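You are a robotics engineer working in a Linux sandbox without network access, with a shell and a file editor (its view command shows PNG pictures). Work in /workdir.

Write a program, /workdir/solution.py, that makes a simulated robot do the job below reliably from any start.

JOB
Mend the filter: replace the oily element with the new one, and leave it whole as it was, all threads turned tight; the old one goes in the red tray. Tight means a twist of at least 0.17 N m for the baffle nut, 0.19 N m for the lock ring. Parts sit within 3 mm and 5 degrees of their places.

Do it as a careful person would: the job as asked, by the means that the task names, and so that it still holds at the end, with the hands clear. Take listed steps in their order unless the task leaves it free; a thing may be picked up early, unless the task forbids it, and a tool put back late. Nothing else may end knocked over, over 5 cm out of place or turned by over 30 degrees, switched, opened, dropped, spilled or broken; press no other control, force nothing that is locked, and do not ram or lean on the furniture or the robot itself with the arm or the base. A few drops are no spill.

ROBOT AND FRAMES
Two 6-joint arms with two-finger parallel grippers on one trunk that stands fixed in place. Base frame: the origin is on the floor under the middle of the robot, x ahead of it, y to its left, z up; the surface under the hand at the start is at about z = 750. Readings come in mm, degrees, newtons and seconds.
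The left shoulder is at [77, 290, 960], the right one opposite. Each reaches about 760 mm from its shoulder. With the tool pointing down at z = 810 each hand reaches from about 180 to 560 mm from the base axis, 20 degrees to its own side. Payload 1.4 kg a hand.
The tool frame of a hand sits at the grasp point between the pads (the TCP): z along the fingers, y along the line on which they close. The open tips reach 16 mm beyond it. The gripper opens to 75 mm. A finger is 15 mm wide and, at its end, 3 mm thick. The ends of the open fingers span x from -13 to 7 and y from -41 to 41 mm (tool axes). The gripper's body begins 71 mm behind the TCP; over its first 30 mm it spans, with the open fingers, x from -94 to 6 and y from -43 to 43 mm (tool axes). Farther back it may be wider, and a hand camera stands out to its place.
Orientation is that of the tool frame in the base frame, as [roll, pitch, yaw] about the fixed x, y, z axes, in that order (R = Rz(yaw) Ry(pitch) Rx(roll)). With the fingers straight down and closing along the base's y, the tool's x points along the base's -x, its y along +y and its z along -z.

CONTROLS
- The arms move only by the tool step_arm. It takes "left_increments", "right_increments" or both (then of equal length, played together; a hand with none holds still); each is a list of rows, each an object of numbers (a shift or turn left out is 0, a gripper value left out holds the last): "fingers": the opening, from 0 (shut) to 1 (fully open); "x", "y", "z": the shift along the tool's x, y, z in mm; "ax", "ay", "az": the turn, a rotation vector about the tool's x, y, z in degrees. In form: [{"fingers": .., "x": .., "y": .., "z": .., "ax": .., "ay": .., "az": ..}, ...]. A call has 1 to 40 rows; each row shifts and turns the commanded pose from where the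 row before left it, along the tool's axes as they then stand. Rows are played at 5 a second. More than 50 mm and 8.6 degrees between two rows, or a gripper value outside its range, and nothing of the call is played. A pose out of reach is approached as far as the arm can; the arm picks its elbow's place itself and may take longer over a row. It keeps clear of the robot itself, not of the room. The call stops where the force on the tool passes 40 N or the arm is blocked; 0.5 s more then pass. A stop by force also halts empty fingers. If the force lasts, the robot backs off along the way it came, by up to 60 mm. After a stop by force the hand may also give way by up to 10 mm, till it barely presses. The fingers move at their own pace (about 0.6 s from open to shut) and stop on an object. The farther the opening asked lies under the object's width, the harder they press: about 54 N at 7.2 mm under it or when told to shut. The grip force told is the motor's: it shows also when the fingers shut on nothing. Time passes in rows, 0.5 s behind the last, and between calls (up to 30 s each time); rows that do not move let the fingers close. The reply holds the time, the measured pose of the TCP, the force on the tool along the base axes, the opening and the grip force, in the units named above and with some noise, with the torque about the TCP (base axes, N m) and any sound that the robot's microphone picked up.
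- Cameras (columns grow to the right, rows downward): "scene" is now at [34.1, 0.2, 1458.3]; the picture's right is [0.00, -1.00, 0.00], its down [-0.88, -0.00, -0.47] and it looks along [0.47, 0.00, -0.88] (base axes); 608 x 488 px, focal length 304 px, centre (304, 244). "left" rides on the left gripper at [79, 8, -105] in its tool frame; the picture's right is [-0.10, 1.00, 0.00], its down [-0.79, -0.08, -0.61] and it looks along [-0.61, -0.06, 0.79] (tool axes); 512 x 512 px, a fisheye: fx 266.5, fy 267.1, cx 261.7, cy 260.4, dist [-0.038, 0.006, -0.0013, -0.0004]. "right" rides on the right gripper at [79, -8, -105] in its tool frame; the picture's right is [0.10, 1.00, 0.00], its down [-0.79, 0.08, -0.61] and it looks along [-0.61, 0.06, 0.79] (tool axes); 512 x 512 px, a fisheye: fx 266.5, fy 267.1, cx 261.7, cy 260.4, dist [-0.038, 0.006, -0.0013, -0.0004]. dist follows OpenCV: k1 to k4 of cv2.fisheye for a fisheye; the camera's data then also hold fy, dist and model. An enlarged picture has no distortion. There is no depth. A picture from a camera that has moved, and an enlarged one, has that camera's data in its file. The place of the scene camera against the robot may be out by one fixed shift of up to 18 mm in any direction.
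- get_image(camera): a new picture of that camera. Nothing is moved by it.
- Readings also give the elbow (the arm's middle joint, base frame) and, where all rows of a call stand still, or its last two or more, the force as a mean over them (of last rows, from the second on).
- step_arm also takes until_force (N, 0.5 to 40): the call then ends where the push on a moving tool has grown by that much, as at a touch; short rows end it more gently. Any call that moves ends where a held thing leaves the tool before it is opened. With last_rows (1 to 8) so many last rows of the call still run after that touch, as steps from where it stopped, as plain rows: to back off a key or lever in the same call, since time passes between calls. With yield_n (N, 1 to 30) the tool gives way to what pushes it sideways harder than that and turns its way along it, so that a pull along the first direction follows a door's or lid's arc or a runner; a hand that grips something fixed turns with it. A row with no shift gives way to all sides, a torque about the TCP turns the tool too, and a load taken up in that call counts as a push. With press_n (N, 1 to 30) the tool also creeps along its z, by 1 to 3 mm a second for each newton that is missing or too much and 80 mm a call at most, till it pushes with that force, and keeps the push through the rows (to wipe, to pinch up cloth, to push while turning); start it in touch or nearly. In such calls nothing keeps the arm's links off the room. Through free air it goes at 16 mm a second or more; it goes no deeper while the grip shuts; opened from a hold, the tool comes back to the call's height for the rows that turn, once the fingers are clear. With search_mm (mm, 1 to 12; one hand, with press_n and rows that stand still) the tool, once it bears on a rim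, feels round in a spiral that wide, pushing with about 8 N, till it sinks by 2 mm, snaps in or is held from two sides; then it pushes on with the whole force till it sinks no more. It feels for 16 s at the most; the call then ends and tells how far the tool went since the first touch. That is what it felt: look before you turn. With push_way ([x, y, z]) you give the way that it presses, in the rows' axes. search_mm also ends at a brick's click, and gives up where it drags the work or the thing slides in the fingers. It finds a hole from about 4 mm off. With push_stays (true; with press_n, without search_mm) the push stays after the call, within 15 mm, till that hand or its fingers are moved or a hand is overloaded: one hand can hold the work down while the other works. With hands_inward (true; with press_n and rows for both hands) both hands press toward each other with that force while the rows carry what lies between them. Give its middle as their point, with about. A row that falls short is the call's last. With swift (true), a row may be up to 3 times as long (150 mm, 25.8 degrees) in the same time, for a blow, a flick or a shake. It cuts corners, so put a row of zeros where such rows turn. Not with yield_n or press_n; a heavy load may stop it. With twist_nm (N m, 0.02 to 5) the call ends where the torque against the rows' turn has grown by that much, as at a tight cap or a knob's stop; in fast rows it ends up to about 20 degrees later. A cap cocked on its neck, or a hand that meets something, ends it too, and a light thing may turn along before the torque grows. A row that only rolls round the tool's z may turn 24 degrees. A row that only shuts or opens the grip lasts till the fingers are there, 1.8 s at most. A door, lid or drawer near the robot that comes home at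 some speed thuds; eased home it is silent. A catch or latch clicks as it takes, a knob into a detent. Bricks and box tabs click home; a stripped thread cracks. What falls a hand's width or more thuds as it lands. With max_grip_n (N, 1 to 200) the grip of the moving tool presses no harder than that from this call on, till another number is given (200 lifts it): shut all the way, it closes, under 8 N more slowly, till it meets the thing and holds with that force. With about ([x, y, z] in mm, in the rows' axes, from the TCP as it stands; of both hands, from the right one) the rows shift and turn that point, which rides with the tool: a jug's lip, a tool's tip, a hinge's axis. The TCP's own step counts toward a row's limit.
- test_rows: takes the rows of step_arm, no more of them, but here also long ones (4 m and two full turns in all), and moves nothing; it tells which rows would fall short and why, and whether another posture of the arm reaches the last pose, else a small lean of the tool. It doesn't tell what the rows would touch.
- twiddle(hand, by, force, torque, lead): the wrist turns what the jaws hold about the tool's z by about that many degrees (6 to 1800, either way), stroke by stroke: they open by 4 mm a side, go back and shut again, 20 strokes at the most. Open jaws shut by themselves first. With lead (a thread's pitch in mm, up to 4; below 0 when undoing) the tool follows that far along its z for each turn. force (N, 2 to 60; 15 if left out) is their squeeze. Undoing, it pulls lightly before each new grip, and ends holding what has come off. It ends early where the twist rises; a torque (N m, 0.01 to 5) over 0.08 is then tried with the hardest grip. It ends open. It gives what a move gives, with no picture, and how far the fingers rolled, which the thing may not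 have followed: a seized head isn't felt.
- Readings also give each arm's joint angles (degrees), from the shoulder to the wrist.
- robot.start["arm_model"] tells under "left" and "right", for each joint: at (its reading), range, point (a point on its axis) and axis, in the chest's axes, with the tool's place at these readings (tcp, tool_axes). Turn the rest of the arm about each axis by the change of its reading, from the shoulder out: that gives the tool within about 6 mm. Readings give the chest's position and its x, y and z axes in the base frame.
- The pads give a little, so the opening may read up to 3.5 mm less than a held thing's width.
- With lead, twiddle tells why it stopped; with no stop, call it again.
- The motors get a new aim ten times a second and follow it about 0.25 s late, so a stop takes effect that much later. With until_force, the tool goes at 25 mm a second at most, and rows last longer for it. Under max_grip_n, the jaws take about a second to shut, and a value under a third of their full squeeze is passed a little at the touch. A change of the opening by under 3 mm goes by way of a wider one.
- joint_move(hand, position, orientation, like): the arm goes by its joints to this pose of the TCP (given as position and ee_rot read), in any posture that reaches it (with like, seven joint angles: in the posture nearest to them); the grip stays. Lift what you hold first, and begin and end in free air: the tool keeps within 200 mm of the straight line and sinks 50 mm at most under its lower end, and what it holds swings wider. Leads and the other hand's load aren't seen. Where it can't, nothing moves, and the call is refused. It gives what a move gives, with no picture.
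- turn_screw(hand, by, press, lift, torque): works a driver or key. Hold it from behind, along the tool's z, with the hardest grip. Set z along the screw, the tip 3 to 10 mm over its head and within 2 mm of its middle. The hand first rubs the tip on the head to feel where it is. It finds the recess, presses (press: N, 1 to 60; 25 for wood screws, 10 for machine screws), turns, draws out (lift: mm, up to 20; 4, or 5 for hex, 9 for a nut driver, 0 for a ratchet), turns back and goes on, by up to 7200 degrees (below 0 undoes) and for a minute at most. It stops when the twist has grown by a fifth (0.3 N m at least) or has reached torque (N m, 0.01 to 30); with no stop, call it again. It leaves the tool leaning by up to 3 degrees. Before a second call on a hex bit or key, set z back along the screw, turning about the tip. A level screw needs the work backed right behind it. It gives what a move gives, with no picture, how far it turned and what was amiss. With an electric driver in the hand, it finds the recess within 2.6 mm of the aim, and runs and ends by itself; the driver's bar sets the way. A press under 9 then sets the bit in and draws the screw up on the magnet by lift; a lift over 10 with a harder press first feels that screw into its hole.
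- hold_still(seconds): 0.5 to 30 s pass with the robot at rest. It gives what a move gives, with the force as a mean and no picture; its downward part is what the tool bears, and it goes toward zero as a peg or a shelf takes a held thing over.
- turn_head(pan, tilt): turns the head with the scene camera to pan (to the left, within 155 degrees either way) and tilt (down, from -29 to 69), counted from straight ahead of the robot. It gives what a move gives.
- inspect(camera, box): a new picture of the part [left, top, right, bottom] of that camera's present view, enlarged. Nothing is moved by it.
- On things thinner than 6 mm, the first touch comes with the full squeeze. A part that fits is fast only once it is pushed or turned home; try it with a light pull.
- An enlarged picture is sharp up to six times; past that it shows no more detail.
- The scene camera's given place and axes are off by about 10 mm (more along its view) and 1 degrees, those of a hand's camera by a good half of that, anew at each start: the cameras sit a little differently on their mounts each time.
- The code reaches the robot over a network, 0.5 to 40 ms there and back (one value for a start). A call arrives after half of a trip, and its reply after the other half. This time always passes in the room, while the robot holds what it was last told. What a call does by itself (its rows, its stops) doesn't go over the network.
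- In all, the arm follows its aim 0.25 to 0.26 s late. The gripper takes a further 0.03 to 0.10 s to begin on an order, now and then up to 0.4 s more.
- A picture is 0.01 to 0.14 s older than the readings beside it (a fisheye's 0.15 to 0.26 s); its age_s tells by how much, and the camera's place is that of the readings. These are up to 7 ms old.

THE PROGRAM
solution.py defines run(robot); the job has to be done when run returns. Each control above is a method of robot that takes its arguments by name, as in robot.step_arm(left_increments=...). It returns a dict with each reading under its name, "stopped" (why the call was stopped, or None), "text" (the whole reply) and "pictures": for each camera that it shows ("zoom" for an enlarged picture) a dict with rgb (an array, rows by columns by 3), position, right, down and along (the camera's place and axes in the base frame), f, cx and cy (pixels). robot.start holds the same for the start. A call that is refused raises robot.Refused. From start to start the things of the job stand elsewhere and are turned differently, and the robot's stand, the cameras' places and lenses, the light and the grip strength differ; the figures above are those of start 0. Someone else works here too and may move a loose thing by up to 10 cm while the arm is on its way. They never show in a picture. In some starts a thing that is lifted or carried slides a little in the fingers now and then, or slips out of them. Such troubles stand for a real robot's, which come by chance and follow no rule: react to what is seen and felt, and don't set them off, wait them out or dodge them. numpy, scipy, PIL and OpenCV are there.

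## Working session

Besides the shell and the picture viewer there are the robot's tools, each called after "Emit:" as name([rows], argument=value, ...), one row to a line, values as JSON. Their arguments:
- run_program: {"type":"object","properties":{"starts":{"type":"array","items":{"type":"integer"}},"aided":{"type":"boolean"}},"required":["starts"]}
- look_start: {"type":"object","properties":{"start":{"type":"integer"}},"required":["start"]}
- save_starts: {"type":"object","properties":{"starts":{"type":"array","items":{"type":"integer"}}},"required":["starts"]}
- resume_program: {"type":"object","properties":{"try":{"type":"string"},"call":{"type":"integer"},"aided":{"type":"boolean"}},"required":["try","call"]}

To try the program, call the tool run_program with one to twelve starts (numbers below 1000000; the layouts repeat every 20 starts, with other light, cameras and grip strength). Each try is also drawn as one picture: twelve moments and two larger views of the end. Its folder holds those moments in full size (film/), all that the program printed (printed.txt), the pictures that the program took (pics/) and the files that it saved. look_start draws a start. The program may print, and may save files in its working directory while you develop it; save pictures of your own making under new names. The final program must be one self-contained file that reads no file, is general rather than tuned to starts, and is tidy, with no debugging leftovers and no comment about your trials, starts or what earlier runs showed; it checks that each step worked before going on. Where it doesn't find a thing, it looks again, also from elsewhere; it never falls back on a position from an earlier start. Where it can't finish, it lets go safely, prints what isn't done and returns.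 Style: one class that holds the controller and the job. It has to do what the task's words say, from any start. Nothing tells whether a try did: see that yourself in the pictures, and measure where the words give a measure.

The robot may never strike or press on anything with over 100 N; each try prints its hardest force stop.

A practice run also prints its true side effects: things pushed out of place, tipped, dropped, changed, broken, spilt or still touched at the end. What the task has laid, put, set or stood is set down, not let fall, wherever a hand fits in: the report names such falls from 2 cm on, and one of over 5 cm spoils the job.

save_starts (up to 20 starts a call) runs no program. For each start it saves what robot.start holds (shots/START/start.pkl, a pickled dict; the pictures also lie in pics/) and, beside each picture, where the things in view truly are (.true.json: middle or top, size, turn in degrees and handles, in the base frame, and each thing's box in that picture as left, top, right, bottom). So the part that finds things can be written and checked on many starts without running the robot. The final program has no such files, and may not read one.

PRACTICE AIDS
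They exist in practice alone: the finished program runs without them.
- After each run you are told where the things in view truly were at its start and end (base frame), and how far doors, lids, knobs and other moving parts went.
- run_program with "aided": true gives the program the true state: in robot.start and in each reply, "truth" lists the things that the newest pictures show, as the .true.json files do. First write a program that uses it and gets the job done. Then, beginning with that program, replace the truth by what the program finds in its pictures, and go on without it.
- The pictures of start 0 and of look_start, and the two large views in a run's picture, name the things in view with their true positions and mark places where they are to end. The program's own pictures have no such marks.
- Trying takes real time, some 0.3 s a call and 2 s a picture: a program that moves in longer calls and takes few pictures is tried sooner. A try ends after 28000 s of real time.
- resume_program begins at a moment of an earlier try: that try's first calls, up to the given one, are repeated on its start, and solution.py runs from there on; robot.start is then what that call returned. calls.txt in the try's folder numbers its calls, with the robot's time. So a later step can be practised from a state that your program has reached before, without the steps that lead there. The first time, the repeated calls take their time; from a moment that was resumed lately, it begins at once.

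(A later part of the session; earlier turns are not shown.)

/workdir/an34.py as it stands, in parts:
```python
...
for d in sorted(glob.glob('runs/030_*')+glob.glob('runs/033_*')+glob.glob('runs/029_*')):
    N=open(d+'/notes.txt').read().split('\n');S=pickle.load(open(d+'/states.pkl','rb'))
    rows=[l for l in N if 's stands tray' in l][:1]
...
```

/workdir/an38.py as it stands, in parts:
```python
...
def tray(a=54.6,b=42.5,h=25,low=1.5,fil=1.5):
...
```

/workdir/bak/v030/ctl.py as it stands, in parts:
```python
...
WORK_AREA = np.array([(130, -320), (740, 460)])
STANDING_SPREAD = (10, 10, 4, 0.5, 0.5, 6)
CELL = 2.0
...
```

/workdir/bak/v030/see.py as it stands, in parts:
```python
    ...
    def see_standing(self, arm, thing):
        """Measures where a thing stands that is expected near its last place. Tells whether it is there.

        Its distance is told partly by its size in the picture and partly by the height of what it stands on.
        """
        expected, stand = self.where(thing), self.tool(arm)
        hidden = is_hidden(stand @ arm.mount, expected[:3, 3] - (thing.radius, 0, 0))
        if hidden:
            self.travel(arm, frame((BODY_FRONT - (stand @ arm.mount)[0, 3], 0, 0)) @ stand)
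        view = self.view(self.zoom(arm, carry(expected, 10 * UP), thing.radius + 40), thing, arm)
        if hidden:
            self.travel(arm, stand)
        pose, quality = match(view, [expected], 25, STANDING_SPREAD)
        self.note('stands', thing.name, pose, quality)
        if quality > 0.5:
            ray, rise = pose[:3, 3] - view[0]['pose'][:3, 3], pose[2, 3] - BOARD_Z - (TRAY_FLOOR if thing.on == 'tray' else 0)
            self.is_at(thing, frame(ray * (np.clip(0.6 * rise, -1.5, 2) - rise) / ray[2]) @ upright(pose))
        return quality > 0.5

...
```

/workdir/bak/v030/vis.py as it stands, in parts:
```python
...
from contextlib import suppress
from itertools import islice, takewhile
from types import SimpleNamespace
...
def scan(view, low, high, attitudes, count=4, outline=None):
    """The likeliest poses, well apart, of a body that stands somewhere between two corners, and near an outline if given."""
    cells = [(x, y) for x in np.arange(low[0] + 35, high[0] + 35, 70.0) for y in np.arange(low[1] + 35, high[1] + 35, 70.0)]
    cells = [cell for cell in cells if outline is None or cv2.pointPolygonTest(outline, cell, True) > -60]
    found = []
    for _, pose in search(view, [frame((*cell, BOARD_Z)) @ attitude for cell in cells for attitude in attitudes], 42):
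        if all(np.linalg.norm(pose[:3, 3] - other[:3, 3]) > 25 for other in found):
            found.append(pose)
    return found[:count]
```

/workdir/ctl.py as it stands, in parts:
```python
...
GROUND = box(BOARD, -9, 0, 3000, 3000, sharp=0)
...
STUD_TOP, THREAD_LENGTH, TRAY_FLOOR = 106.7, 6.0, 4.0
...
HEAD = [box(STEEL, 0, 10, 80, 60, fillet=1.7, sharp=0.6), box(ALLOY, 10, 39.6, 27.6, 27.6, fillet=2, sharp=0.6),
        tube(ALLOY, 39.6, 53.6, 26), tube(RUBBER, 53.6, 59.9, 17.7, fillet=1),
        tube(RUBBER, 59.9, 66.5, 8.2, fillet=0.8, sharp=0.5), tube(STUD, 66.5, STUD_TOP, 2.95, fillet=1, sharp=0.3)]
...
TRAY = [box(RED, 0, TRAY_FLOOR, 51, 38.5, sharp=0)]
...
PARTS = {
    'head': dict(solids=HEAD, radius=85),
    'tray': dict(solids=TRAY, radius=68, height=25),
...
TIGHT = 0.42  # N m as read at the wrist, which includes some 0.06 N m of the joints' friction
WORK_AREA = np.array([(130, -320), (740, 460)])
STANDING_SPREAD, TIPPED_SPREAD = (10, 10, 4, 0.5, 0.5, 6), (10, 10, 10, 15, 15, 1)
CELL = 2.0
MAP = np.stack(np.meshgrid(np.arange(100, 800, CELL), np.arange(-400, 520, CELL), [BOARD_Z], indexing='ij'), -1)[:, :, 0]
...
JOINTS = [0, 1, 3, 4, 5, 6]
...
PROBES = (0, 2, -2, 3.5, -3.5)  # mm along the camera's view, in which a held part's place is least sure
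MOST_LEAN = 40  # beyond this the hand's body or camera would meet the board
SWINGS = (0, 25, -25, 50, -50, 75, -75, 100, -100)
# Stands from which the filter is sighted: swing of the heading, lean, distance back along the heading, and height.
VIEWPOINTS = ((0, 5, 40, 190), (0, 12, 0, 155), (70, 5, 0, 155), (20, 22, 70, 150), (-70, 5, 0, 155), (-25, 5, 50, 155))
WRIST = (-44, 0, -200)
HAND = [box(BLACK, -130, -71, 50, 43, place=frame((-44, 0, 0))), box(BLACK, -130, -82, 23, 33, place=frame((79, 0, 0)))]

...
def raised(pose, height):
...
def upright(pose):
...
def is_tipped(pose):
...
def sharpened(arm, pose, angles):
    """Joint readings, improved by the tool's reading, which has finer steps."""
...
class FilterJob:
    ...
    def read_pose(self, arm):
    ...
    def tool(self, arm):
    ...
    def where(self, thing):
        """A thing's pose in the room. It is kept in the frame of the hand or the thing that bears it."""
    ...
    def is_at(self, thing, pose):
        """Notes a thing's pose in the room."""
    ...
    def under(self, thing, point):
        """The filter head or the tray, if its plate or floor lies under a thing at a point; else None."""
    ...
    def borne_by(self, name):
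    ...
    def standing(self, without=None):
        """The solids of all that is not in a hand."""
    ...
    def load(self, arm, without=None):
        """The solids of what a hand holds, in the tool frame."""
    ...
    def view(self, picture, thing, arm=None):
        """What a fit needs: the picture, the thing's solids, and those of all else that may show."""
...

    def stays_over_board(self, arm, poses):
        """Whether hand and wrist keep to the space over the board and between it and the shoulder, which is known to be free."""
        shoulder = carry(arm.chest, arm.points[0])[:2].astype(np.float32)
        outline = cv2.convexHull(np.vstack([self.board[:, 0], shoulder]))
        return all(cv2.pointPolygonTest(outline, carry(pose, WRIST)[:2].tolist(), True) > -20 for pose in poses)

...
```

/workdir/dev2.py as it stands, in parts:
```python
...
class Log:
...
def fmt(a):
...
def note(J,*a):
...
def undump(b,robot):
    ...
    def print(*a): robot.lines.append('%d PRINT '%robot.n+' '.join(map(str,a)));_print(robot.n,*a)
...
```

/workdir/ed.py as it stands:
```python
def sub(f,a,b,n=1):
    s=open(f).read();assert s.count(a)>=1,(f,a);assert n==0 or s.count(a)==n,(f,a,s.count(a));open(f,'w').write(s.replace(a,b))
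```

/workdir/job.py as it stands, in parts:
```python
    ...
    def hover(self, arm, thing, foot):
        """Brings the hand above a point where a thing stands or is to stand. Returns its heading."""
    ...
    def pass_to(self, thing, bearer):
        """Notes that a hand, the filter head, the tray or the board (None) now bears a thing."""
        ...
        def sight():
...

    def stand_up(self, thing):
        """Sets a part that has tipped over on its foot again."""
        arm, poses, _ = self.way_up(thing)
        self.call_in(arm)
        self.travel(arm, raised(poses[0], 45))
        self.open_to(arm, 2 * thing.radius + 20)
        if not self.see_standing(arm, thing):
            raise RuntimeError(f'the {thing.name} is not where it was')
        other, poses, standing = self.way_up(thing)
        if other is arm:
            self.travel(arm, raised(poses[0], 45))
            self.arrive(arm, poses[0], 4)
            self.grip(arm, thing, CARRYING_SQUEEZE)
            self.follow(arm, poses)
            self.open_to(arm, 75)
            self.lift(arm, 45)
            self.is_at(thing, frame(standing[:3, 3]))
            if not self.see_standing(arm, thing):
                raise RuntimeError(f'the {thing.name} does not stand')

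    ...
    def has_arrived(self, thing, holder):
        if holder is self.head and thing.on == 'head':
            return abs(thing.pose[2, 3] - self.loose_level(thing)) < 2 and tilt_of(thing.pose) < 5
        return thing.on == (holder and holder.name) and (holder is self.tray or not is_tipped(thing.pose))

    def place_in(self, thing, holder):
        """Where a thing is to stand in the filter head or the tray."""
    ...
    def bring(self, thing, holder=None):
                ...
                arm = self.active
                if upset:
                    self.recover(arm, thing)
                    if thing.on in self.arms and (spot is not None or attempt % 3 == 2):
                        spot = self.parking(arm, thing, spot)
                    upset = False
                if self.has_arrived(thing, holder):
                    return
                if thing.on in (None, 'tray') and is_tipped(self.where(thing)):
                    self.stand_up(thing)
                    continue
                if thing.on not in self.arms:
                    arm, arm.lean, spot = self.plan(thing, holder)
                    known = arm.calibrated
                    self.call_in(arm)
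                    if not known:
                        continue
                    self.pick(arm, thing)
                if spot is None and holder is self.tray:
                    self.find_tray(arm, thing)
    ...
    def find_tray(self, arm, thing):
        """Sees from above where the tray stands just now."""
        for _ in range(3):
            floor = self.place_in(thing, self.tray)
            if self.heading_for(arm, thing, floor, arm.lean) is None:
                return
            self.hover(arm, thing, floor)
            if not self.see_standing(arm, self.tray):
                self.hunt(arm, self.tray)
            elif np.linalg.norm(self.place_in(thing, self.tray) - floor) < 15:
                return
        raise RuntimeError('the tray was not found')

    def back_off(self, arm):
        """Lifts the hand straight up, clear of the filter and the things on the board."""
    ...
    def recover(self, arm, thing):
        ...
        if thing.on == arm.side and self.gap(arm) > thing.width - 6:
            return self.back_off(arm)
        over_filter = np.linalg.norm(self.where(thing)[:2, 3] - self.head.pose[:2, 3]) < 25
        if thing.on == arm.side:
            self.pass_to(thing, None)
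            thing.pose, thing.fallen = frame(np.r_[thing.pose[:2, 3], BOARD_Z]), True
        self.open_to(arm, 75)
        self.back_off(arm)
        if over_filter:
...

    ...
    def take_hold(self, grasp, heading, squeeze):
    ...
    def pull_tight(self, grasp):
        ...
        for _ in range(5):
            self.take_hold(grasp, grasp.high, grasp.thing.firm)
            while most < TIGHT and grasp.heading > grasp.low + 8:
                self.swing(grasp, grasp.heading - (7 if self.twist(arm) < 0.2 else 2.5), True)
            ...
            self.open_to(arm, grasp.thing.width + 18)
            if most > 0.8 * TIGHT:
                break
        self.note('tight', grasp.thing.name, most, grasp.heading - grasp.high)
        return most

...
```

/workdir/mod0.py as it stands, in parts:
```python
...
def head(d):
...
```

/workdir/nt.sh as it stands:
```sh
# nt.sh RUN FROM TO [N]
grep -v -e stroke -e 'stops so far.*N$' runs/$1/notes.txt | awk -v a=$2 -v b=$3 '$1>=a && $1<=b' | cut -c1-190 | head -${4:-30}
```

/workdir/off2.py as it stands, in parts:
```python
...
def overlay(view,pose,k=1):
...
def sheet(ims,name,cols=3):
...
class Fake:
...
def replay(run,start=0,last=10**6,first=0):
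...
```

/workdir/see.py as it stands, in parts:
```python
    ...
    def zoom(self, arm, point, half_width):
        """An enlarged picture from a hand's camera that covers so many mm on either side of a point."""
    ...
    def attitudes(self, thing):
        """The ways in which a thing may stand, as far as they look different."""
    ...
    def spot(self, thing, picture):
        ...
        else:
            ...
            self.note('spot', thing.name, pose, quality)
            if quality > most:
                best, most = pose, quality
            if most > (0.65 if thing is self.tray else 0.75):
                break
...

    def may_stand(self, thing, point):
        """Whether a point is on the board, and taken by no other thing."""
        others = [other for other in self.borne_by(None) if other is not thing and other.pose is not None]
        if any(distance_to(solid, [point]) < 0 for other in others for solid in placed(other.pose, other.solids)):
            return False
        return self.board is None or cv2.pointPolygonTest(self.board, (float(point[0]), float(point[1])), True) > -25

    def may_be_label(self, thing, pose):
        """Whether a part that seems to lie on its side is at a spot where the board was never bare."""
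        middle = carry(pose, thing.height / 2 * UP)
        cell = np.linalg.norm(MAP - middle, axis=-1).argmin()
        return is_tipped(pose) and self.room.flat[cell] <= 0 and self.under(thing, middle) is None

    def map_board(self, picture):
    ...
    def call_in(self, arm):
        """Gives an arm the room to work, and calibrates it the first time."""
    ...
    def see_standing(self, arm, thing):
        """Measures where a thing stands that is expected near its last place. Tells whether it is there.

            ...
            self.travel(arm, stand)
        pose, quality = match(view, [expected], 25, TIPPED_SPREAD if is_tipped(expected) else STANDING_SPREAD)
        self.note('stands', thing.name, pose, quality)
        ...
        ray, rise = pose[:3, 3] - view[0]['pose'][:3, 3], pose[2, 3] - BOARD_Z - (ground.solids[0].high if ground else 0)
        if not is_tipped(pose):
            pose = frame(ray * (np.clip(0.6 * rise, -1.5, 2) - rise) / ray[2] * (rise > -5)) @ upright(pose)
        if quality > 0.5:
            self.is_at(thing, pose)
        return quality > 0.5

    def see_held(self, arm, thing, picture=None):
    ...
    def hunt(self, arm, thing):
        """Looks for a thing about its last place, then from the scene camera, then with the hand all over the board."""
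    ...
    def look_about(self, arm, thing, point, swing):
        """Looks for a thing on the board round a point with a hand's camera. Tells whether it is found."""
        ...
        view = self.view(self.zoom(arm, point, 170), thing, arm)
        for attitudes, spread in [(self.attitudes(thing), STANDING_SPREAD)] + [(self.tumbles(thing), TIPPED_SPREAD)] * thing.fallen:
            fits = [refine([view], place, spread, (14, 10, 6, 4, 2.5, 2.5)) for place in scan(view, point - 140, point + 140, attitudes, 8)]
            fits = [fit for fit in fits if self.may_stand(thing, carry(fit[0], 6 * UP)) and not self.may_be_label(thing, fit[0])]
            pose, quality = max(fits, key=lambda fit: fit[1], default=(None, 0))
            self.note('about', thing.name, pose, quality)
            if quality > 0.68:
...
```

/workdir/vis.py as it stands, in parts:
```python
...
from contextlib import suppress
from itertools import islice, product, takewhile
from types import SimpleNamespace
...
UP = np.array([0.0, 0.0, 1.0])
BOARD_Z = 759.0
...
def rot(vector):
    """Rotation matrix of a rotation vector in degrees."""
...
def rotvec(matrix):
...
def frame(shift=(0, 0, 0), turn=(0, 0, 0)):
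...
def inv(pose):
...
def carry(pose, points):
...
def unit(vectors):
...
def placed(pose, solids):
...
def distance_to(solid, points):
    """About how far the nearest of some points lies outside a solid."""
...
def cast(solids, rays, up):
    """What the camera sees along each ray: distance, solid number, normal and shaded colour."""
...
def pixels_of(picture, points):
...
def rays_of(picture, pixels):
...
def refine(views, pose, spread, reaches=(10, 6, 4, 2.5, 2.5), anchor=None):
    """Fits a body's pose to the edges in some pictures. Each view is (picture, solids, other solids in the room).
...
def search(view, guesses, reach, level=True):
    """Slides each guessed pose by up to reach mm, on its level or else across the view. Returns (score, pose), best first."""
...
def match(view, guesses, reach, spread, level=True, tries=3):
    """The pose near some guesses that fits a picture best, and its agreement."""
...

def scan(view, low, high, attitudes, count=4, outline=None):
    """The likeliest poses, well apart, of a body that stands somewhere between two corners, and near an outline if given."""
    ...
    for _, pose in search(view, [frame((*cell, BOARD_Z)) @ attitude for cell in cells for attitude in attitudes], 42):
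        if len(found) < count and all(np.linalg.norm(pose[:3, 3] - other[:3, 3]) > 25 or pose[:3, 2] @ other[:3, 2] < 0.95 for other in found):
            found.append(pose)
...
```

View /workdir/v/a.png

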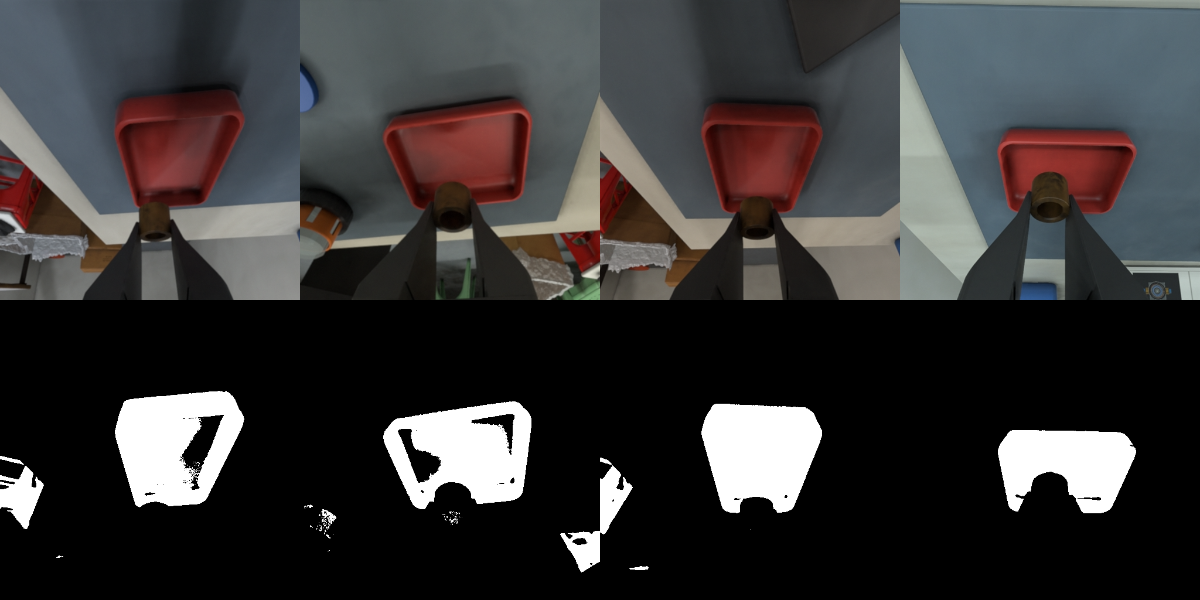

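```bash
cd /workdir && cat > an41.py <<'EOF'
exec(open('off2.py').read())
V=pickle.load(open('trays.pkl','rb'))
def red_middle(picture, height):
    rgb = picture['rgb'].astype(float)
    outlines = cv2.findContours((rgb[..., 0] > 1.8 * rgb[..., 1:].max(-1) + 5).astype(np.uint8), cv2.RETR_EXTERNAL, cv2.CHAIN_APPROX_SIMPLE)[0]
    rays = rays_of(picture, max(outlines, key=cv2.contourArea)[:, 0]) @ picture['pose'][:3, :3].T
    points = picture['pose'][:3, 3] + rays * (height - picture['pose'][2, 3]) / rays[:, 2:]
    return np.array(cv2.minAreaRect(points[:, :2].astype(np.float32))[0])
G=[]
for d,q,p,o,pose in V:
    v=(p,TRAY+[GROUND],o);g=pose.copy();g[:2,3]=red_middle(p,771);g[2,3]=759
    P,Q=match(v,[raised(g@frame(turn=y*UP),h) for h in (-6,0,6) for y in (-4,0,4)],6,STANDING_SPREAD);G.append((Q,P,np.linalg.norm(P[:2,3]-g[:2,3])))
print(np.round([g[0] for g in G],2));print(np.round([g[1][2,3]-759 for g in G],1));print(np.round([g[2] for g in G],1))
E=[];rng=np.random.default_rng(1)
for (d,q,p,o,pose),g in zip(V,G):
  for _ in range(2):
    e=frame(np.r_[red_middle(p,771),759+rng.normal(0,2)],(rotvec(g[1])[2]+rng.normal(0,2))*UP);v=(p,TRAY+[GROUND],o)
    P,Q=match(v,[e],6,STANDING_SPREAD)
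    E.append((np.linalg.norm(P[:2,3]-g[1][:2,3]),Q))
E=np.array(E);print('bad',E[E[:,0]>4].round(2).tolist(),'min good',E[E[:,0]<=4,1].min())
EOF
time python3 an41.py
```

```text
[0.79 0.77 0.76 0.79 0.86 0.76 0.79 0.73 0.8  0.75 0.75 0.75 0.77 0.72 0.72 0.85 0.82 0.7  0.71 0.72 0.74 0.75 0.64 0.73 0.56 0.63 0.88 0.78 0.74 0.79 0.73 0.74 0.75]
[ 0.7  1.   1.4 -1.6  2.1  1.6 -1.   2.7  2.1  0.4  0.3  0.9  0.6  0.8  0.1 -0.1  3.  -0.7  0.7 -0.4  2.1  0.7 14.8  1.8 -5.8  0.5  1.2  2.1 -0.2  0.8  1.3  2.1  1.3]
[ 5.1  4.8  8.7  5.2  8.9  7.6  3.1  5.   7.   4.7  6.4  8.8  4.6  7.6  9.5  6.1  9.5  7.4  3.8  3.2  3.6  9.5  4.1  4.6  2.4  7.4  6.2  7.5  3.6  5.3  5.1  4.7 10.5]
bad [[4.84, 0.52], [9.08, 0.64], [12.18, 0.59], [6.22, 0.62], [10.24, 0.6], [10.26, 0.6], [5.69, 0.52], [5.94, 0.5], [8.93, 0.52], [12.51, 0.73], [5.02, 0.6], [14.88, 0.67], [14.9, 0.65]] min good 0.5558376125331356
real	0m21.194s
user	0m21.218s
sys	0m0.123s
```

```bash
cd /workdir && cat > p8.py <<'EOF'
from ed import sub
sub('vis.py','''def scan(view, low, high, attitudes, count=4, outline=None):''','''def cover_red(view, pose):
    """Slides a red body on its level till it covers the picture's largest red patch. Returns its pose and how well the two overlap."""
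    picture, solids, others = view
    rgb, to_camera, overlap = picture['rgb'][::6, ::6].astype(float), inv(picture['pose']), 0.0
    _, patches = cv2.connectedComponents((rgb[..., 0] > 1.7 * rgb[..., 1:].max(-1) + 5).astype(np.uint8))
    red = patches == np.bincount(patches[patches > 0], minlength=2)[1:].argmax() + 1
    rays = rays_of(picture, 6 * np.dstack(np.indices(red.shape)[::-1]))
    spots = rays @ to_camera[:3, :3]
    spots *= (pose[2, 3] - picture['pose'][2, 3]) / spots[..., 2:]
    for _ in range(5):
        colour = cast(placed(to_camera @ pose, solids) + placed(to_camera, others), rays, to_camera[:3, 2])[3]
        drawn = colour[..., 0] > 2 * colour[..., 1]
        if min(red.sum(), drawn.sum()) > 50:
            pose, overlap = frame(spots[red].mean(0) - spots[drawn].mean(0)) @ pose, (red & drawn).sum() / (red | drawn).sum()
    return pose, overlap


def scan(view, low, high, attitudes, count=4, outline=None):''')
sub('job.py','''            if not self.see_standing(arm, self.tray):
                self.hunt(arm, self.tray)
            elif np.linalg.norm(self.place_in(thing, self.tray) - floor) < 15:
                return
''','''            pose, overlap = cover_red(self.view(self.zoom(arm, floor, self.tray.radius + 40), self.tray, arm), self.tray.pose)
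            self.note('tray', pose, overlap)
            if overlap < 0.7:
                self.hunt(arm, self.tray)
                continue
            self.tray.pose = pose
            if np.linalg.norm(self.place_in(thing, self.tray) - floor) < 25:
                return
''')
sub('job.py','''        """Sees from above where the tray stands just now."""
        for _ in range(3):''','''        """Sees from above where the tray stands just now."""
        for _ in range(4):''')
EOF
python3 p8.py; cat > an42.py <<'EOF'
exec(open('off2.py').read())
V=pickle.load(open('trays.pkl','rb'));rng=np.random.default_rng(1);R=[]
for d,q,p,o,pose in V:
    v=(p,TRAY+[GROUND],o);pose=frame(np.r_[pose[:2,3],759],rotvec(pose)[2]*UP)
    g,iou=cover_red(v,pose)
    P,Q=match(v,[raised(g@frame(turn=y*UP),h) for h in (-6,0,6) for y in (-4,0,4)],5,STANDING_SPREAD)
    far=[cover_red(v,frame(r*rot(rng.uniform(0,360)*UP)[:,0])@g@frame(turn=rng.normal(0,3)*UP)) for r in (25,60,100)]
    R.append([iou,Q,np.linalg.norm(P[:2,3]-g[:2,3])]+[x for f in far for x in (np.linalg.norm(f[0][:2,3]-g[:2,3]),f[1])])
R=np.array(R);print(R.min(0),R.max(0),np.median(R,0),sep='\n');print(np.sort(R[:,2]).round(1),np.sort(R[:,0]))
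EOF
time python3 an42.py
```

```text
[0.8  0.62 0.04 0.04 0.8  0.03 0.8  0.02 0.79]
[0.97 0.85 9.25 1.03 0.97 1.17 0.97 0.81 0.97]
[0.96 0.74 0.82 0.29 0.95 0.2  0.95 0.28 0.95]
[0.  0.1 0.1 0.2 0.2 0.2 0.2 0.3 0.4 0.4 0.4 0.5 0.5 0.6 0.7 0.8 0.8 0.8 1.  1.  1.  1.1 1.1 1.1 1.4 1.4 1.4 1.5 1.6 1.8 1.8 4.2 9.2] [0.8  0.93 0.94 0.94 0.94 0.94 0.94 0.95 0.95 0.95 0.95 0.95 0.95 0.96 0.96 0.96 0.96 0.96 0.96 0.96 0.96 0.96 0.96 0.97 0.97 0.97 0.97 0.97 0.97 0.97 0.97 0.97 0.97]
real	0m34.444s
user	0m34.312s
sys	0m0.147s
```

```bash
cd /workdir && sh nt.sh 033_start153 205 340 40| grep -e nut | cut -c1-150 | head -14; sh nt.sh 033_start145 219 240 8 | cut -c1-150
```

```text
205 496s about baffle nut None 0 TRUE [381.0, -115.0, 10.0] tilt 180 rel [-77.   7.]
205 496s about baffle nut [ 394.6 -110.   765.4][  24.9   13.6 -118.1] 0.64 TRUE [381.0, -115.0, 10.0] tilt 180 rel [-77.   7.] est rel [-76.4  14.5  
212 505s spot baffle nut [378.7  44.7 759. ][-0. -0. -0.] 0.93 TRUE [381.0, -115.0, 10.0] tilt 180 rel [-77.   7.] est rel [-92.3 169.2  -0. ]
219 514s about baffle nut [180.8 217.9 759.2][-0.  0.  0.] 0.41 TRUE [181.0, 226.0, 0.0] tilt 0 rel [-172.   80.] est rel [-173.4   79.6    0.2]
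219 514s about baffle nut [259.3 170.8 765.8][-1.7 48.1  0.9] 0.66 TRUE [181.0, 226.0, 0.0] tilt 0 rel [-172.   80.] est rel [-94.9  32.5   6.8]
224 522s about baffle nut [222.3 205.4 758.9][ 0.  0. -0.] 0.23 TRUE [181.0, 226.0, 0.0] tilt 0 rel [-172.   80.] est rel [-131.9   67.1   -0.1]
224 522s about baffle nut None 0 TRUE [181.0, 226.0, 0.0] tilt 0 rel [-172.   80.]
228 533s about baffle nut [497.5 -51.4 758.9][-0. -0. -0.] 0.22 TRUE [181.0, 226.0, 0.0] tilt 0 rel [-172.   80.] est rel [ 143.2 -189.7   -0.1]
228 533s about baffle nut None 0 TRUE [181.0, 226.0, 0.0] tilt 0 rel [-172.   80.]
231 540s about baffle nut [505.1  38.2 759. ][0. 0. 0.] 0.00 TRUE [181.0, 226.0, 0.0] tilt 0 rel [-172.   80.] est rel [ 150.9 -100.1   -0. ]
231 540s about baffle nut [348.8 -38.2 770.9][-22.3  79.9  25.5] 0.79 TRUE [181.0, 226.0, 0.0] tilt 0 rel [-172.   80.] est rel [  -5.5 -176.5   11.9]
```

```bash
cd /workdir && cat > p9.py <<'EOF'
from ed import sub
sub('vis.py','''def cover_red(view, pose):''','''def in_sight(view, point):
    """Whether none of the other solids stands between a picture's camera and a point."""
    picture, _, others = view
    to_camera = inv(picture['pose'])
    point = carry(to_camera, point)
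    return cast(placed(to_camera, others), unit(point)[None], to_camera[:3, 2])[0][0] > np.linalg.norm(point)


def cover_red(view, pose):''')
sub('ctl.py',"'head': dict(solids=HEAD, radius=85),","'head': dict(solids=HEAD, radius=85, height=STUD_TOP),")
sub('see.py','''            if quality > most:
                best, most = pose, quality
''','''            if quality > most and self.is_likely(thing, pose, view):
                best, most = pose, quality
''')
sub('see.py','''        others = [other for other in self.borne_by(None) if other is not thing and other.pose is not None]
        if any(distance_to(solid, [point]) < 0 for other in others for solid in placed(other.pose, other.solids)):
            return False
''','''        around = point + 0.7 * min(thing.radius, 30) * np.array([(1, 0, 0), (0, 1, 0), (-1, 0, 0), (0, -1, 0)])
        if any(distance_to(solid, around) < 0 for solid in self.standing(thing)):
            return False
''')
sub('see.py','''    def may_be_label(self, thing, pose):
        """Whether a part that seems to lie on its side is at a spot where the board was never bare."""
        middle = carry(pose, thing.height / 2 * UP)
        cell = np.linalg.norm(MAP - middle, axis=-1).argmin()
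        return is_tipped(pose) and self.room.flat[cell] <= 0 and self.under(thing, middle) is None
''','''    def is_likely(self, thing, pose, view):
        """Whether a fit can be the thing: it has room there and is in plain sight, and is no label that looks like a lying part."""
        middle = carry(pose, thing.height / 2 * UP)
        if is_tipped(pose) and self.under(thing, middle) is None and self.room.flat[np.linalg.norm(MAP - middle, axis=-1).argmin()] <= 0:
            return False
        return self.may_stand(thing, carry(pose, 6 * UP)) and in_sight(view, middle + thing.height / 2 * UP)
''')
sub('see.py','''            fits = [fit for fit in fits if self.may_stand(thing, carry(fit[0], 6 * UP)) and not self.may_be_label(thing, fit[0])]
            pose, quality = max(fits, key=lambda fit: fit[1], default=(None, 0))
''','''            pose, quality = max((fit for fit in fits if self.is_likely(thing, fit[0], view)), key=lambda fit: fit[1], default=(None, 0))
''')
EOF
python3 p9.py; cat > an43.py <<'EOF'
exec(open('off2.py').read())
def setup(d,n,name,step=None):
    S=pickle.load(open(d+'/states.pkl','rb'));L=load(d)
    J=undump(S[max(k for k in S if k<=n)][1],None)
    k=n
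    while 'zoom' not in L[k][2]['pictures']: k-=1
    p=L[k][2]['pictures']['zoom'];r=L[k-1][2];side=L[k][1]['camera'];arm=J.arms[side];J.reading=r
    arm.angles=sharpened(arm,J.read_pose(arm),np.array(r[side+'_joint angles'])[JOINTS]);arm.play*=0
    p=dict(p,pose=J.tool(arm)@arm.mount);t=J.things[name];t.on=None;t.pose=np.eye(4)
    return J,arm,t,J.view(p,t,arm)
if __name__=='__main__':
    ims=[]
    for d,n,rel,z in (('runs/033_start148',400,(-78,10),10),('runs/033_start153',199,(-77,7),10),('runs/033_start156',282,(43,-54),10)):
        J,arm,t,v=setup(d,n,'baffle nut' if '156' not in d else 'oily element')
        g=frame(np.r_[J.head.pose[:2,3]+rel,759+z]);P,Q=match(v,[g],8,STANDING_SPREAD);print(fmt(inv(g)@P),Q,search(v,[g],8)[0][0])
        u=pixels_of(v[0],carry(inv(v[0]['pose']),g[:3,3]+6*UP))*3;im=overlay(v,P,3);im=cv2.getRectSubPix(im,(400,400),tuple(u));ims.append((255*(im/255.)**.7).astype(np.uint8))
    sheet(ims,'v/a.png',3)
EOF
python3 an43.py
```

```text
[ 0.4 -2.3  0.5][-0. -0.  0.] 0.657462689331749 0.9917492048191825
[-1.5  1.3 -0.1][-0.   0.1  0. ] 0.4699649408231912 0.6199210413119759
[-8.2  8.8 -0.7][0. 0. 0.] 0.29269403319596526 0.30406066713458896
```

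View /workdir/v/a.png

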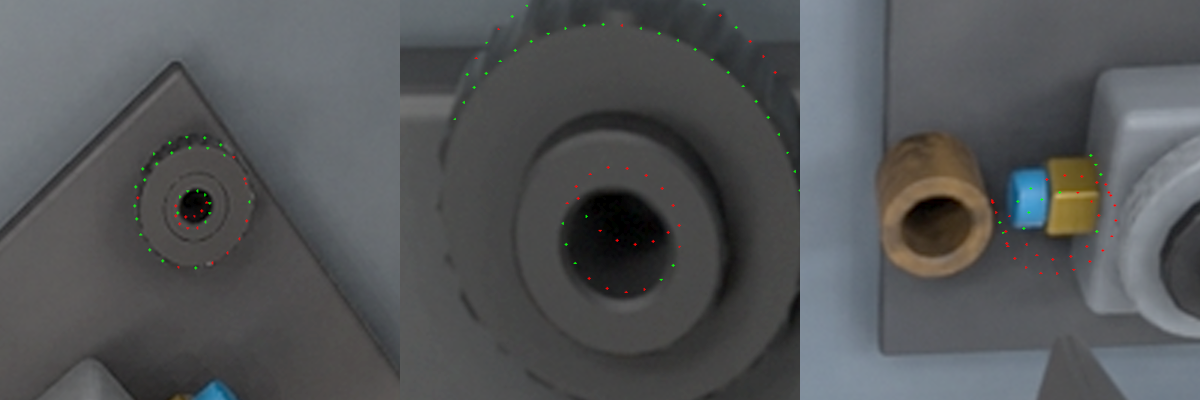

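```bash
cd /workdir && mkdir -p bak/v033b && cp vis.py ctl.py see.py job.py bak/v033b/ && cat > p10.py <<'EOF'
from ed import sub
import re
def cut(f,name,indent):
    s=open(f).read()
    m=re.search(r'^%sdef %s\(.*?\n(?=\n+%s\S)'%(indent,name,indent),s,re.S|re.M);assert m,(f,name)
    s=s[:m.start()]+s[m.end():].lstrip('\n');open(f,'w').write(s)
cut('vis.py','lying','');cut('ctl.py','is_tipped','');cut('ctl.py','stays_over_board','    ');cut('see.py','tumbles','    ');cut('job.py','way_up','    ');cut('job.py','stand_up','    ')
sub('ctl.py','WRIST = (-44, 0, -200)\n','')
sub('ctl.py',"MOST_LEAN = 40  # beyond this the hand's body or camera would meet the board\n",'')
sub('ctl.py','STANDING_SPREAD, TIPPED_SPREAD = (10, 10, 4, 0.5, 0.5, 6), (10, 10, 10, 15, 15, 1)','STANDING_SPREAD = (10, 10, 4, 0.5, 0.5, 6)')
sub('vis.py','import islice, product, takewhile','import islice, takewhile')
sub('vis.py',''' > 25 or pose[:3, 2] @ other[:3, 2] < 0.95 for other in found''',''' > 25 for other in found''')
sub('see.py','''        """Whether a fit can be the thing: it has room there and is in plain sight, and is no label that looks like a lying part."""
        middle = carry(pose, thing.height / 2 * UP)
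        if is_tipped(pose) and self.under(thing, middle) is None and self.room.flat[np.linalg.norm(MAP - middle, axis=-1).argmin()] <= 0:
            return False
        return self.may_stand(thing, carry(pose, 6 * UP)) and in_sight(view, middle + thing.height / 2 * UP)
''','''        """Whether a fit can be the thing: it has room there, and its top is in plain sight."""
        return self.may_stand(thing, carry(pose, 6 * UP)) and in_sight(view, carry(pose, thing.height * UP))
''')
sub('see.py','25, TIPPED_SPREAD if is_tipped(expected) else STANDING_SPREAD)','25, STANDING_SPREAD)')
sub('see.py','''        if not is_tipped(pose):
            pose = frame(ray * (np.clip(0.6 * rise, -1.5, 2) - rise) / ray[2] * (rise > -5)) @ upright(pose)
        if quality > 0.5:
            self.is_at(thing, pose)
        return quality > 0.5
''','''        found = quality > 0.5 and in_sight(view, carry(pose, thing.height * UP))
        if found:
            self.is_at(thing, frame(ray * (np.clip(0.6 * rise, -1.5, 2) - rise) / ray[2] * (rise > -5)) @ upright(pose))
        return found
''')
s=open('see.py').read();i=s.index("        for attitudes, spread in [(self.attitudes(thing)")
open('see.py','w').write(s[:i]+'''        places = scan(view, point - 140, point + 140, self.attitudes(thing), 8)
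        if thing.fallen:
            on_plate = [self.head.pose @ frame((x, y, HEAD[0].high)) for x in (-55, 0, 55) for y in (-43, 43)]
            places += [place for _, place in search(view, on_plate, 42)]
        fits = [refine([view], place, STANDING_SPREAD, (14, 10, 6, 4, 2.5, 2.5)) for place in places]
        pose, quality = max((fit for fit in fits if self.is_likely(thing, fit[0], view)), key=lambda fit: fit[1], default=(None, 0))
        self.note('about', thing.name, pose, quality)
        if quality > 0.62:
            thing.pose = upright(pose)
        return quality > 0.62

''')
sub('job.py','''                if thing.on in (None, 'tray') and is_tipped(self.where(thing)):
                    self.stand_up(thing)
                    continue
''','')
sub('job.py','''        return thing.on == (holder and holder.name) and (holder is self.tray or not is_tipped(thing.pose))
''','''        if holder is None:
            return thing.on is None and self.under(thing, thing.pose[:3, 3]) is None
        return thing.on == holder.name
''')
EOF
python3 p10.py; diff bak/v030/see.py see.py; diff bak/v030/job.py job.py | head -120
```

```text
42c42
<         for place in [place for place in places if self.may_stand(thing, place[:3, 3])][:4]:
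---
>         for place in [place for place in places if self.may_stand(thing, place[:3, 3] + 3 * UP)][:4]:
48c48
<             if quality > most:
---
>             if quality > most and self.is_likely(thing, pose, view):
58,59c58,59
<         others = [other for other in self.borne_by(None) if other is not thing and other.pose is not None]
<         if any(distance_to(solid, [point + 3 * UP]) < 3 for other in others for solid in placed(other.pose, other.solids)):
---
>         around = point + 0.7 * min(thing.radius, 30) * np.array([(1, 0, 0), (0, 1, 0), (-1, 0, 0), (0, -1, 0)])
>         if any(distance_to(solid, around) < 0 for solid in self.standing(thing)):
62a63,66
>     def is_likely(self, thing, pose, view):
>         """Whether a fit can be the thing: it has room there, and its top is in plain sight."""
>         return self.may_stand(thing, carry(pose, 6 * UP)) and in_sight(view, carry(pose, thing.height * UP))
> 
150a155
>         self.active = arm
195c200,201
<         if quality > 0.45:
---
>         found = quality > 0.45 or refine([view], pose, (1, 1, 1, 2, 2, 1), (6, 4, 2.5, 2.5))[1] > 0.6
>         if found:
197c203
<         return quality > 0.45
---
>         return found
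213,216c219,224
<         if quality > 0.5:
<             ray, rise = pose[:3, 3] - view[0]['pose'][:3, 3], pose[2, 3] - BOARD_Z - (TRAY_FLOOR if thing.on == 'tray' else 0)
<             self.is_at(thing, frame(ray * (np.clip(0.6 * rise, -1.5, 2) - rise) / ray[2]) @ upright(pose))
<         return quality > 0.5
---
>         ground = self.under(thing, pose[:3, 3])
>         ray, rise = pose[:3, 3] - view[0]['pose'][:3, 3], pose[2, 3] - BOARD_Z - (ground.solids[0].high if ground else 0)
>         found = quality > 0.5 and in_sight(view, carry(pose, thing.height * UP))
>         if found:
>             self.is_at(thing, frame(ray * (np.clip(0.6 * rise, -1.5, 2) - rise) / ray[2] * (rise > -5)) @ upright(pose))
>         return found
237c245
<             if self.may_stand(thing, point) and self.look_about(arm, thing, point, 0):
---
>             if self.may_stand(thing, point + 70 * UP) and self.look_about(arm, thing, point, 0):
248,249c256,261
<         places = [place for place in scan(view, point - 140, point + 140, self.attitudes(thing), 6) if self.may_stand(thing, place[:3, 3])]
<         pose, quality = max((refine([view], place, STANDING_SPREAD) for place in places), key=lambda fit: fit[1], default=(None, 0))
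---
>         places = scan(view, point - 140, point + 140, self.attitudes(thing), 8)
>         if thing.fallen:
>             on_plate = [self.head.pose @ frame((x, y, HEAD[0].high)) for x in (-55, 0, 55) for y in (-43, 43)]
>             places += [place for _, place in search(view, on_plate, 42)]
>         fits = [refine([view], place, STANDING_SPREAD, (14, 10, 6, 4, 2.5, 2.5)) for place in places]
>         pose, quality = max((fit for fit in fits if self.is_likely(thing, fit[0], view)), key=lambda fit: fit[1], default=(None, 0))
251c263
<         if quality > 0.7:
---
>         if quality > 0.62:
253c265
<         return quality > 0.7
---
>         return quality > 0.62
141c141,143
<         return thing.on == (holder and holder.name)
---
>         if holder is None:
>             return thing.on is None and self.under(thing, thing.pose[:3, 3]) is None
>         return thing.on == holder.name
162c164
<         arm, spot, upset = self.worker, None, False
---
>         spot, upset = None, False
164a167
>                 arm = self.active
205c208
<         for _ in range(3):
---
>         for _ in range(4):
210c213,215
<             if not self.see_standing(arm, self.tray):
---
>             pose, overlap = cover_red(self.view(self.zoom(arm, floor, self.tray.radius + 40), self.tray, arm), self.tray.pose)
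>             self.note('tray', pose, overlap)
>             if overlap < 0.7:
212c217,219
<             elif np.linalg.norm(self.place_in(thing, self.tray) - floor) < 15:
---
>                 continue
>             self.tray.pose = pose
>             if np.linalg.norm(self.place_in(thing, self.tray) - floor) < 25:
231c238
<             thing.pose = frame(np.r_[thing.pose[:2, 3], BOARD_Z])
---
>             thing.pose, thing.fallen = frame(np.r_[thing.pose[:2, 3], BOARD_Z]), True
242a250,251
>         if self.under(thing, carry(thing.pose, thing.height / 2 * UP)) is self.tray:
>             self.pass_to(thing, 'tray')
352,355c361,364
<                 if self.worker is not None:
<                     self.take_over(self.worker)
<                     self.open_to(self.worker, 75)
<                     self.back_off(self.worker)
---
>                 if self.active is not None:
>                     self.take_over(self.active)
>                     self.open_to(self.active, 75)
>                     self.back_off(self.active)
403c412
<         except (RuntimeError, LookupError) as trouble:
---
>         except Exception as trouble:
```

```bash
cd /workdir && cat > p11.py <<'EOF'
from ed import sub
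sub('see.py','''        ground = self.under(thing, pose[:3, 3])
        ray, rise = pose[:3, 3] - view[0]['pose'][:3, 3], pose[2, 3] - BOARD_Z - (ground.solids[0].high if ground else 0)
        found = quality > 0.5 and in_sight(view, carry(pose, thing.height * UP))
        if found:
            self.is_at(thing, frame(ray * (np.clip(0.6 * rise, -1.5, 2) - rise) / ray[2] * (rise > -5)) @ upright(pose))
        return found
''','''        if quality > 0.5:
            ground = self.under(thing, pose[:3, 3])
            ray, rise = pose[:3, 3] - view[0]['pose'][:3, 3], pose[2, 3] - BOARD_Z - (ground.solids[0].high if ground else 0)
            self.is_at(thing, frame(ray * (np.clip(0.6 * rise, -1.5, 2) - rise) / ray[2]) @ upright(pose))
        return quality > 0.5
''')
sub('job.py','''            self.take_hold(grasp, grasp.high, grasp.thing.firm)
            while most''','''            last_try = most > 0.8 * TIGHT
            self.take_hold(grasp, grasp.high, grasp.thing.firm)
            while most''')
sub('job.py','''            if most > 0.8 * TIGHT:
                break
''','''            if most >= TIGHT or last_try:
                break
''')
sub('job.py','''        self.back_off(arm)
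        if over_filter:
            self.pass_to(thing, 'head')
''','''        self.back_off(arm)
        self.call_in(arm)
        if over_filter:
            if np.linalg.norm(self.tool(arm)[:2, 3] - self.head.pose[:2, 3]) > 40:
                self.hover(arm, thing, self.place_in(thing, self.head))
            self.pass_to(thing, 'head')
''')
EOF
python3 p11.py; cat > an44.py <<'EOF'
exec(open('off2.py').read())
for d in sys.argv[1:]:
    N=open(d+'/notes.txt').read().split('\n');last=[int(l.split()[0]) for l in N if ' mount ' in l][0]
    old=[l.split(' TRUE')[0] for l in N if l and int(l.split()[0])<=last and ' spot ' in l]
    import io,contextlib
    with contextlib.redirect_stdout(io.StringIO()): J,o=replay(d,0,last)
    new=[l.split(' TRUE')[0] for l in J.robot.lines if ' spot ' in l]
    print(d[5:],'same' if old==new and J.robot.n==last else (old,new),'new found' if J.new.pose is not None else 'NEW NOT FOUND',flush=True)
EOF
(python3 an44.py runs/030_start20* runs/033_start14[0-4] > o1.txt 2>&1 & python3 an44.py runs/030_start21* runs/033_start14[5-9] runs/033_start15* > o2.txt 2>&1; wait); cat o1.txt o2.txt | cut -c1-600
```

```text
030_start201 same new found
030_start202 same new found
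030_start203 same new found
030_start204 same new found
030_start205 (['9 9s spot head [378.7 160.7 759. ][  0.    0.  129.9] 0.90', '11 9s spot tray [559.7 -88.5 759. ][ -0.    0.  136.9] 0.76', '13 9s spot new element [286.6 308.6 759. ][-0.  0. 10.] 0.83'], ['9 9s spot head [378.7 160.6 759. ][  0.    0.  129.9] 0.90', '11 9s spot tray [559.7 -88.5 759. ][ -0.    0.  136.9] 0.76', '13 9s spot new element [286.6 308.6 759. ][-0.  0. 10.] 0.83']) new found
030_start206 (['9 9s spot head [445.6  97.9 759. ][  0.    0.  169.1] 0.93', '11 9s spot tray [546.9 -43.  759. ][  0.   -0.  136.9] 0.68', '13 9s spot new element [391.4 259.7 759. ][-0.  -0.   3.1] 0.94'], ['9 9s spot head [445.5  97.9 759. ][  0.   0. 169.] 0.93', '11 9s spot tray [546.9 -43.  759. ][  0.   -0.  136.9] 0.68', '13 9s spot new element [391.4 259.7 759. ][-0.  -0.   3.1] 0.94']) new found
030_start207 (['9 8s spot head [401.2 -22.2 759. ][  0.    0.  117.4] 0.93', '11 8s spot tray [ 551.7 -209.3  759. ][ -0.    0.  135.7] 0.76', '13 8s spot new element [302.9 169.9 759. ][-0.  0. 10.] 0.93'], ['9 8s spot head [401.3 -22.2 759. ][  0.    0.  117.3] 0.93', '11 8s spot tray [ 551.7 -209.3  759. ][ -0.    0.  135.7] 0.76', '13 8s spot new element [302.9 169.9 759. ][-0.  0. 10.] 0.93']) new found
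033_start140 same new found
033_start141 same new found
033_start142 same new found
033_start143 same new found
033_start144 same new found
030_start210 same new found
030_start211 same new found
030_start214 same new found
030_start217 same new found
030_start219 same new found
033_start145 same new found
033_start146 same new found
033_start148 same new found
033_start149 same new found
033_start153 same new found
033_start156 same new found
033_start157 same new found
```

```bash
cd /workdir && cat > an45.py <<'EOF'
exec(open('an43.py').read().split("if __name__")[0])
import re,time
for d in sorted(glob.glob('runs/02[89]_*')+glob.glob('runs/03[03]_*')):
    N=open(d+'/notes.txt').read().split('\n');seen=set()
    for l in N:
        m=re.match(r'(\d+) \d+s about (.*?) (\[|None)',l)
        if not m or int(m[1]) in seen or len(seen)>=3 or m[2]=='tray': continue
        n=int(m[1]);seen.add(n)
        J,arm,t,v=setup(d,n,m[2])
        if not arm.calibrated: continue
        t.fallen='033' in d or '217' in d
        if t is J.bowl: J.pass_to(t,None);v=J.view(v[0],t,arm)
        p=v[0];ray=p['pose'][:3,:3]@rays_of(p,np.array(p['rgb'].shape[1::-1])/2);pt=p['pose'][:3,3]+ray*(759-p['pose'][2,3])/ray[2]
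        J.robot=Fake([(0,0,0)]);J.viewpoint=lambda *a:np.eye(4);J.travel=lambda *a:0;J.zoom=lambda *a:p
        J.note=lambda *a:out.append(a);out=[];t0=time.time();r=J.look_about(arm,t,pt,0)
        a=out[-1];print(d[5:],n,m[2],r,'%.2f'%a[3],None if a[2] is None else (a[2][:3,3]-J.head.pose[:3,3]).round(),'| true',re.findall(r'tilt \d+ rel \[.*?\]',l),'%.1fs'%(time.time()-t0))
EOF
python3 an45.py
```

```text
028_start25 317 new element True 0.97 [-50. 173.   1.] | true ['tilt 0 rel [-48. 171.]'] 0.5s
029_start111 347 baffle nut True 0.98 [ 8. 94. -0.] | true ['tilt 0 rel [ 8. 94.]'] 0.4s
029_start118 345 baffle nut True 0.88 [ 22. 121.   1.] | true ['tilt 0 rel [ 20. 122.]'] 0.4s
030_start217 107 bowl False 0.26 [ 59. 204.   1.] | true [] 1.7s
030_start217 110 bowl False 0.37 [ 42. 173.  -1.] | true [] 1.5s
030_start217 124 bowl False 0.15 [-231.   43.    1.] | true [] 1.5s
033_start143 403 baffle nut False 0.00 None | true ['tilt 180 rel [0. 0.]'] 0.5s
033_start143 406 baffle nut False 0.00 None | true ['tilt 180 rel [0. 0.]'] 0.4s
033_start143 418 baffle nut False 0.48 [-213.  147.   -0.] | true ['tilt 180 rel [0. 0.]'] 0.6s
033_start145 197 baffle nut False 0.00 None | true ['tilt 0 rel [-172.   80.]'] 0.5s
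033_start145 200 baffle nut False 0.00 None | true ['tilt 0 rel [-172.   80.]'] 0.4s
033_start145 214 baffle nut False 0.45 [-154.   22.   -1.] | true ['tilt 0 rel [-172.   80.]'] 0.5s
033_start148 109 bowl True 0.94 [-10. 134.   1.] | true ['tilt 0 rel [ -6. 134.]'] 1.4s
033_start148 397 baffle nut False 0.00 None | true ['tilt 0 rel [-78.  10.]'] 0.4s
033_start148 400 baffle nut True 0.66 [-78.   8.  10.] | true ['tilt 0 rel [-78.  10.]'] 0.4s
033_start153 202 baffle nut False 0.28 [ 86. -94.  11.] | true ['tilt 180 rel [-77.   7.]'] 0.5s
033_start153 205 baffle nut False 0.57 [-76.   8.  11.] | true ['tilt 180 rel [-77.   7.]'] 0.5s
033_start153 323 baffle nut False 0.00 None | true ['tilt 180 rel [-77.   7.]'] 0.4s
```

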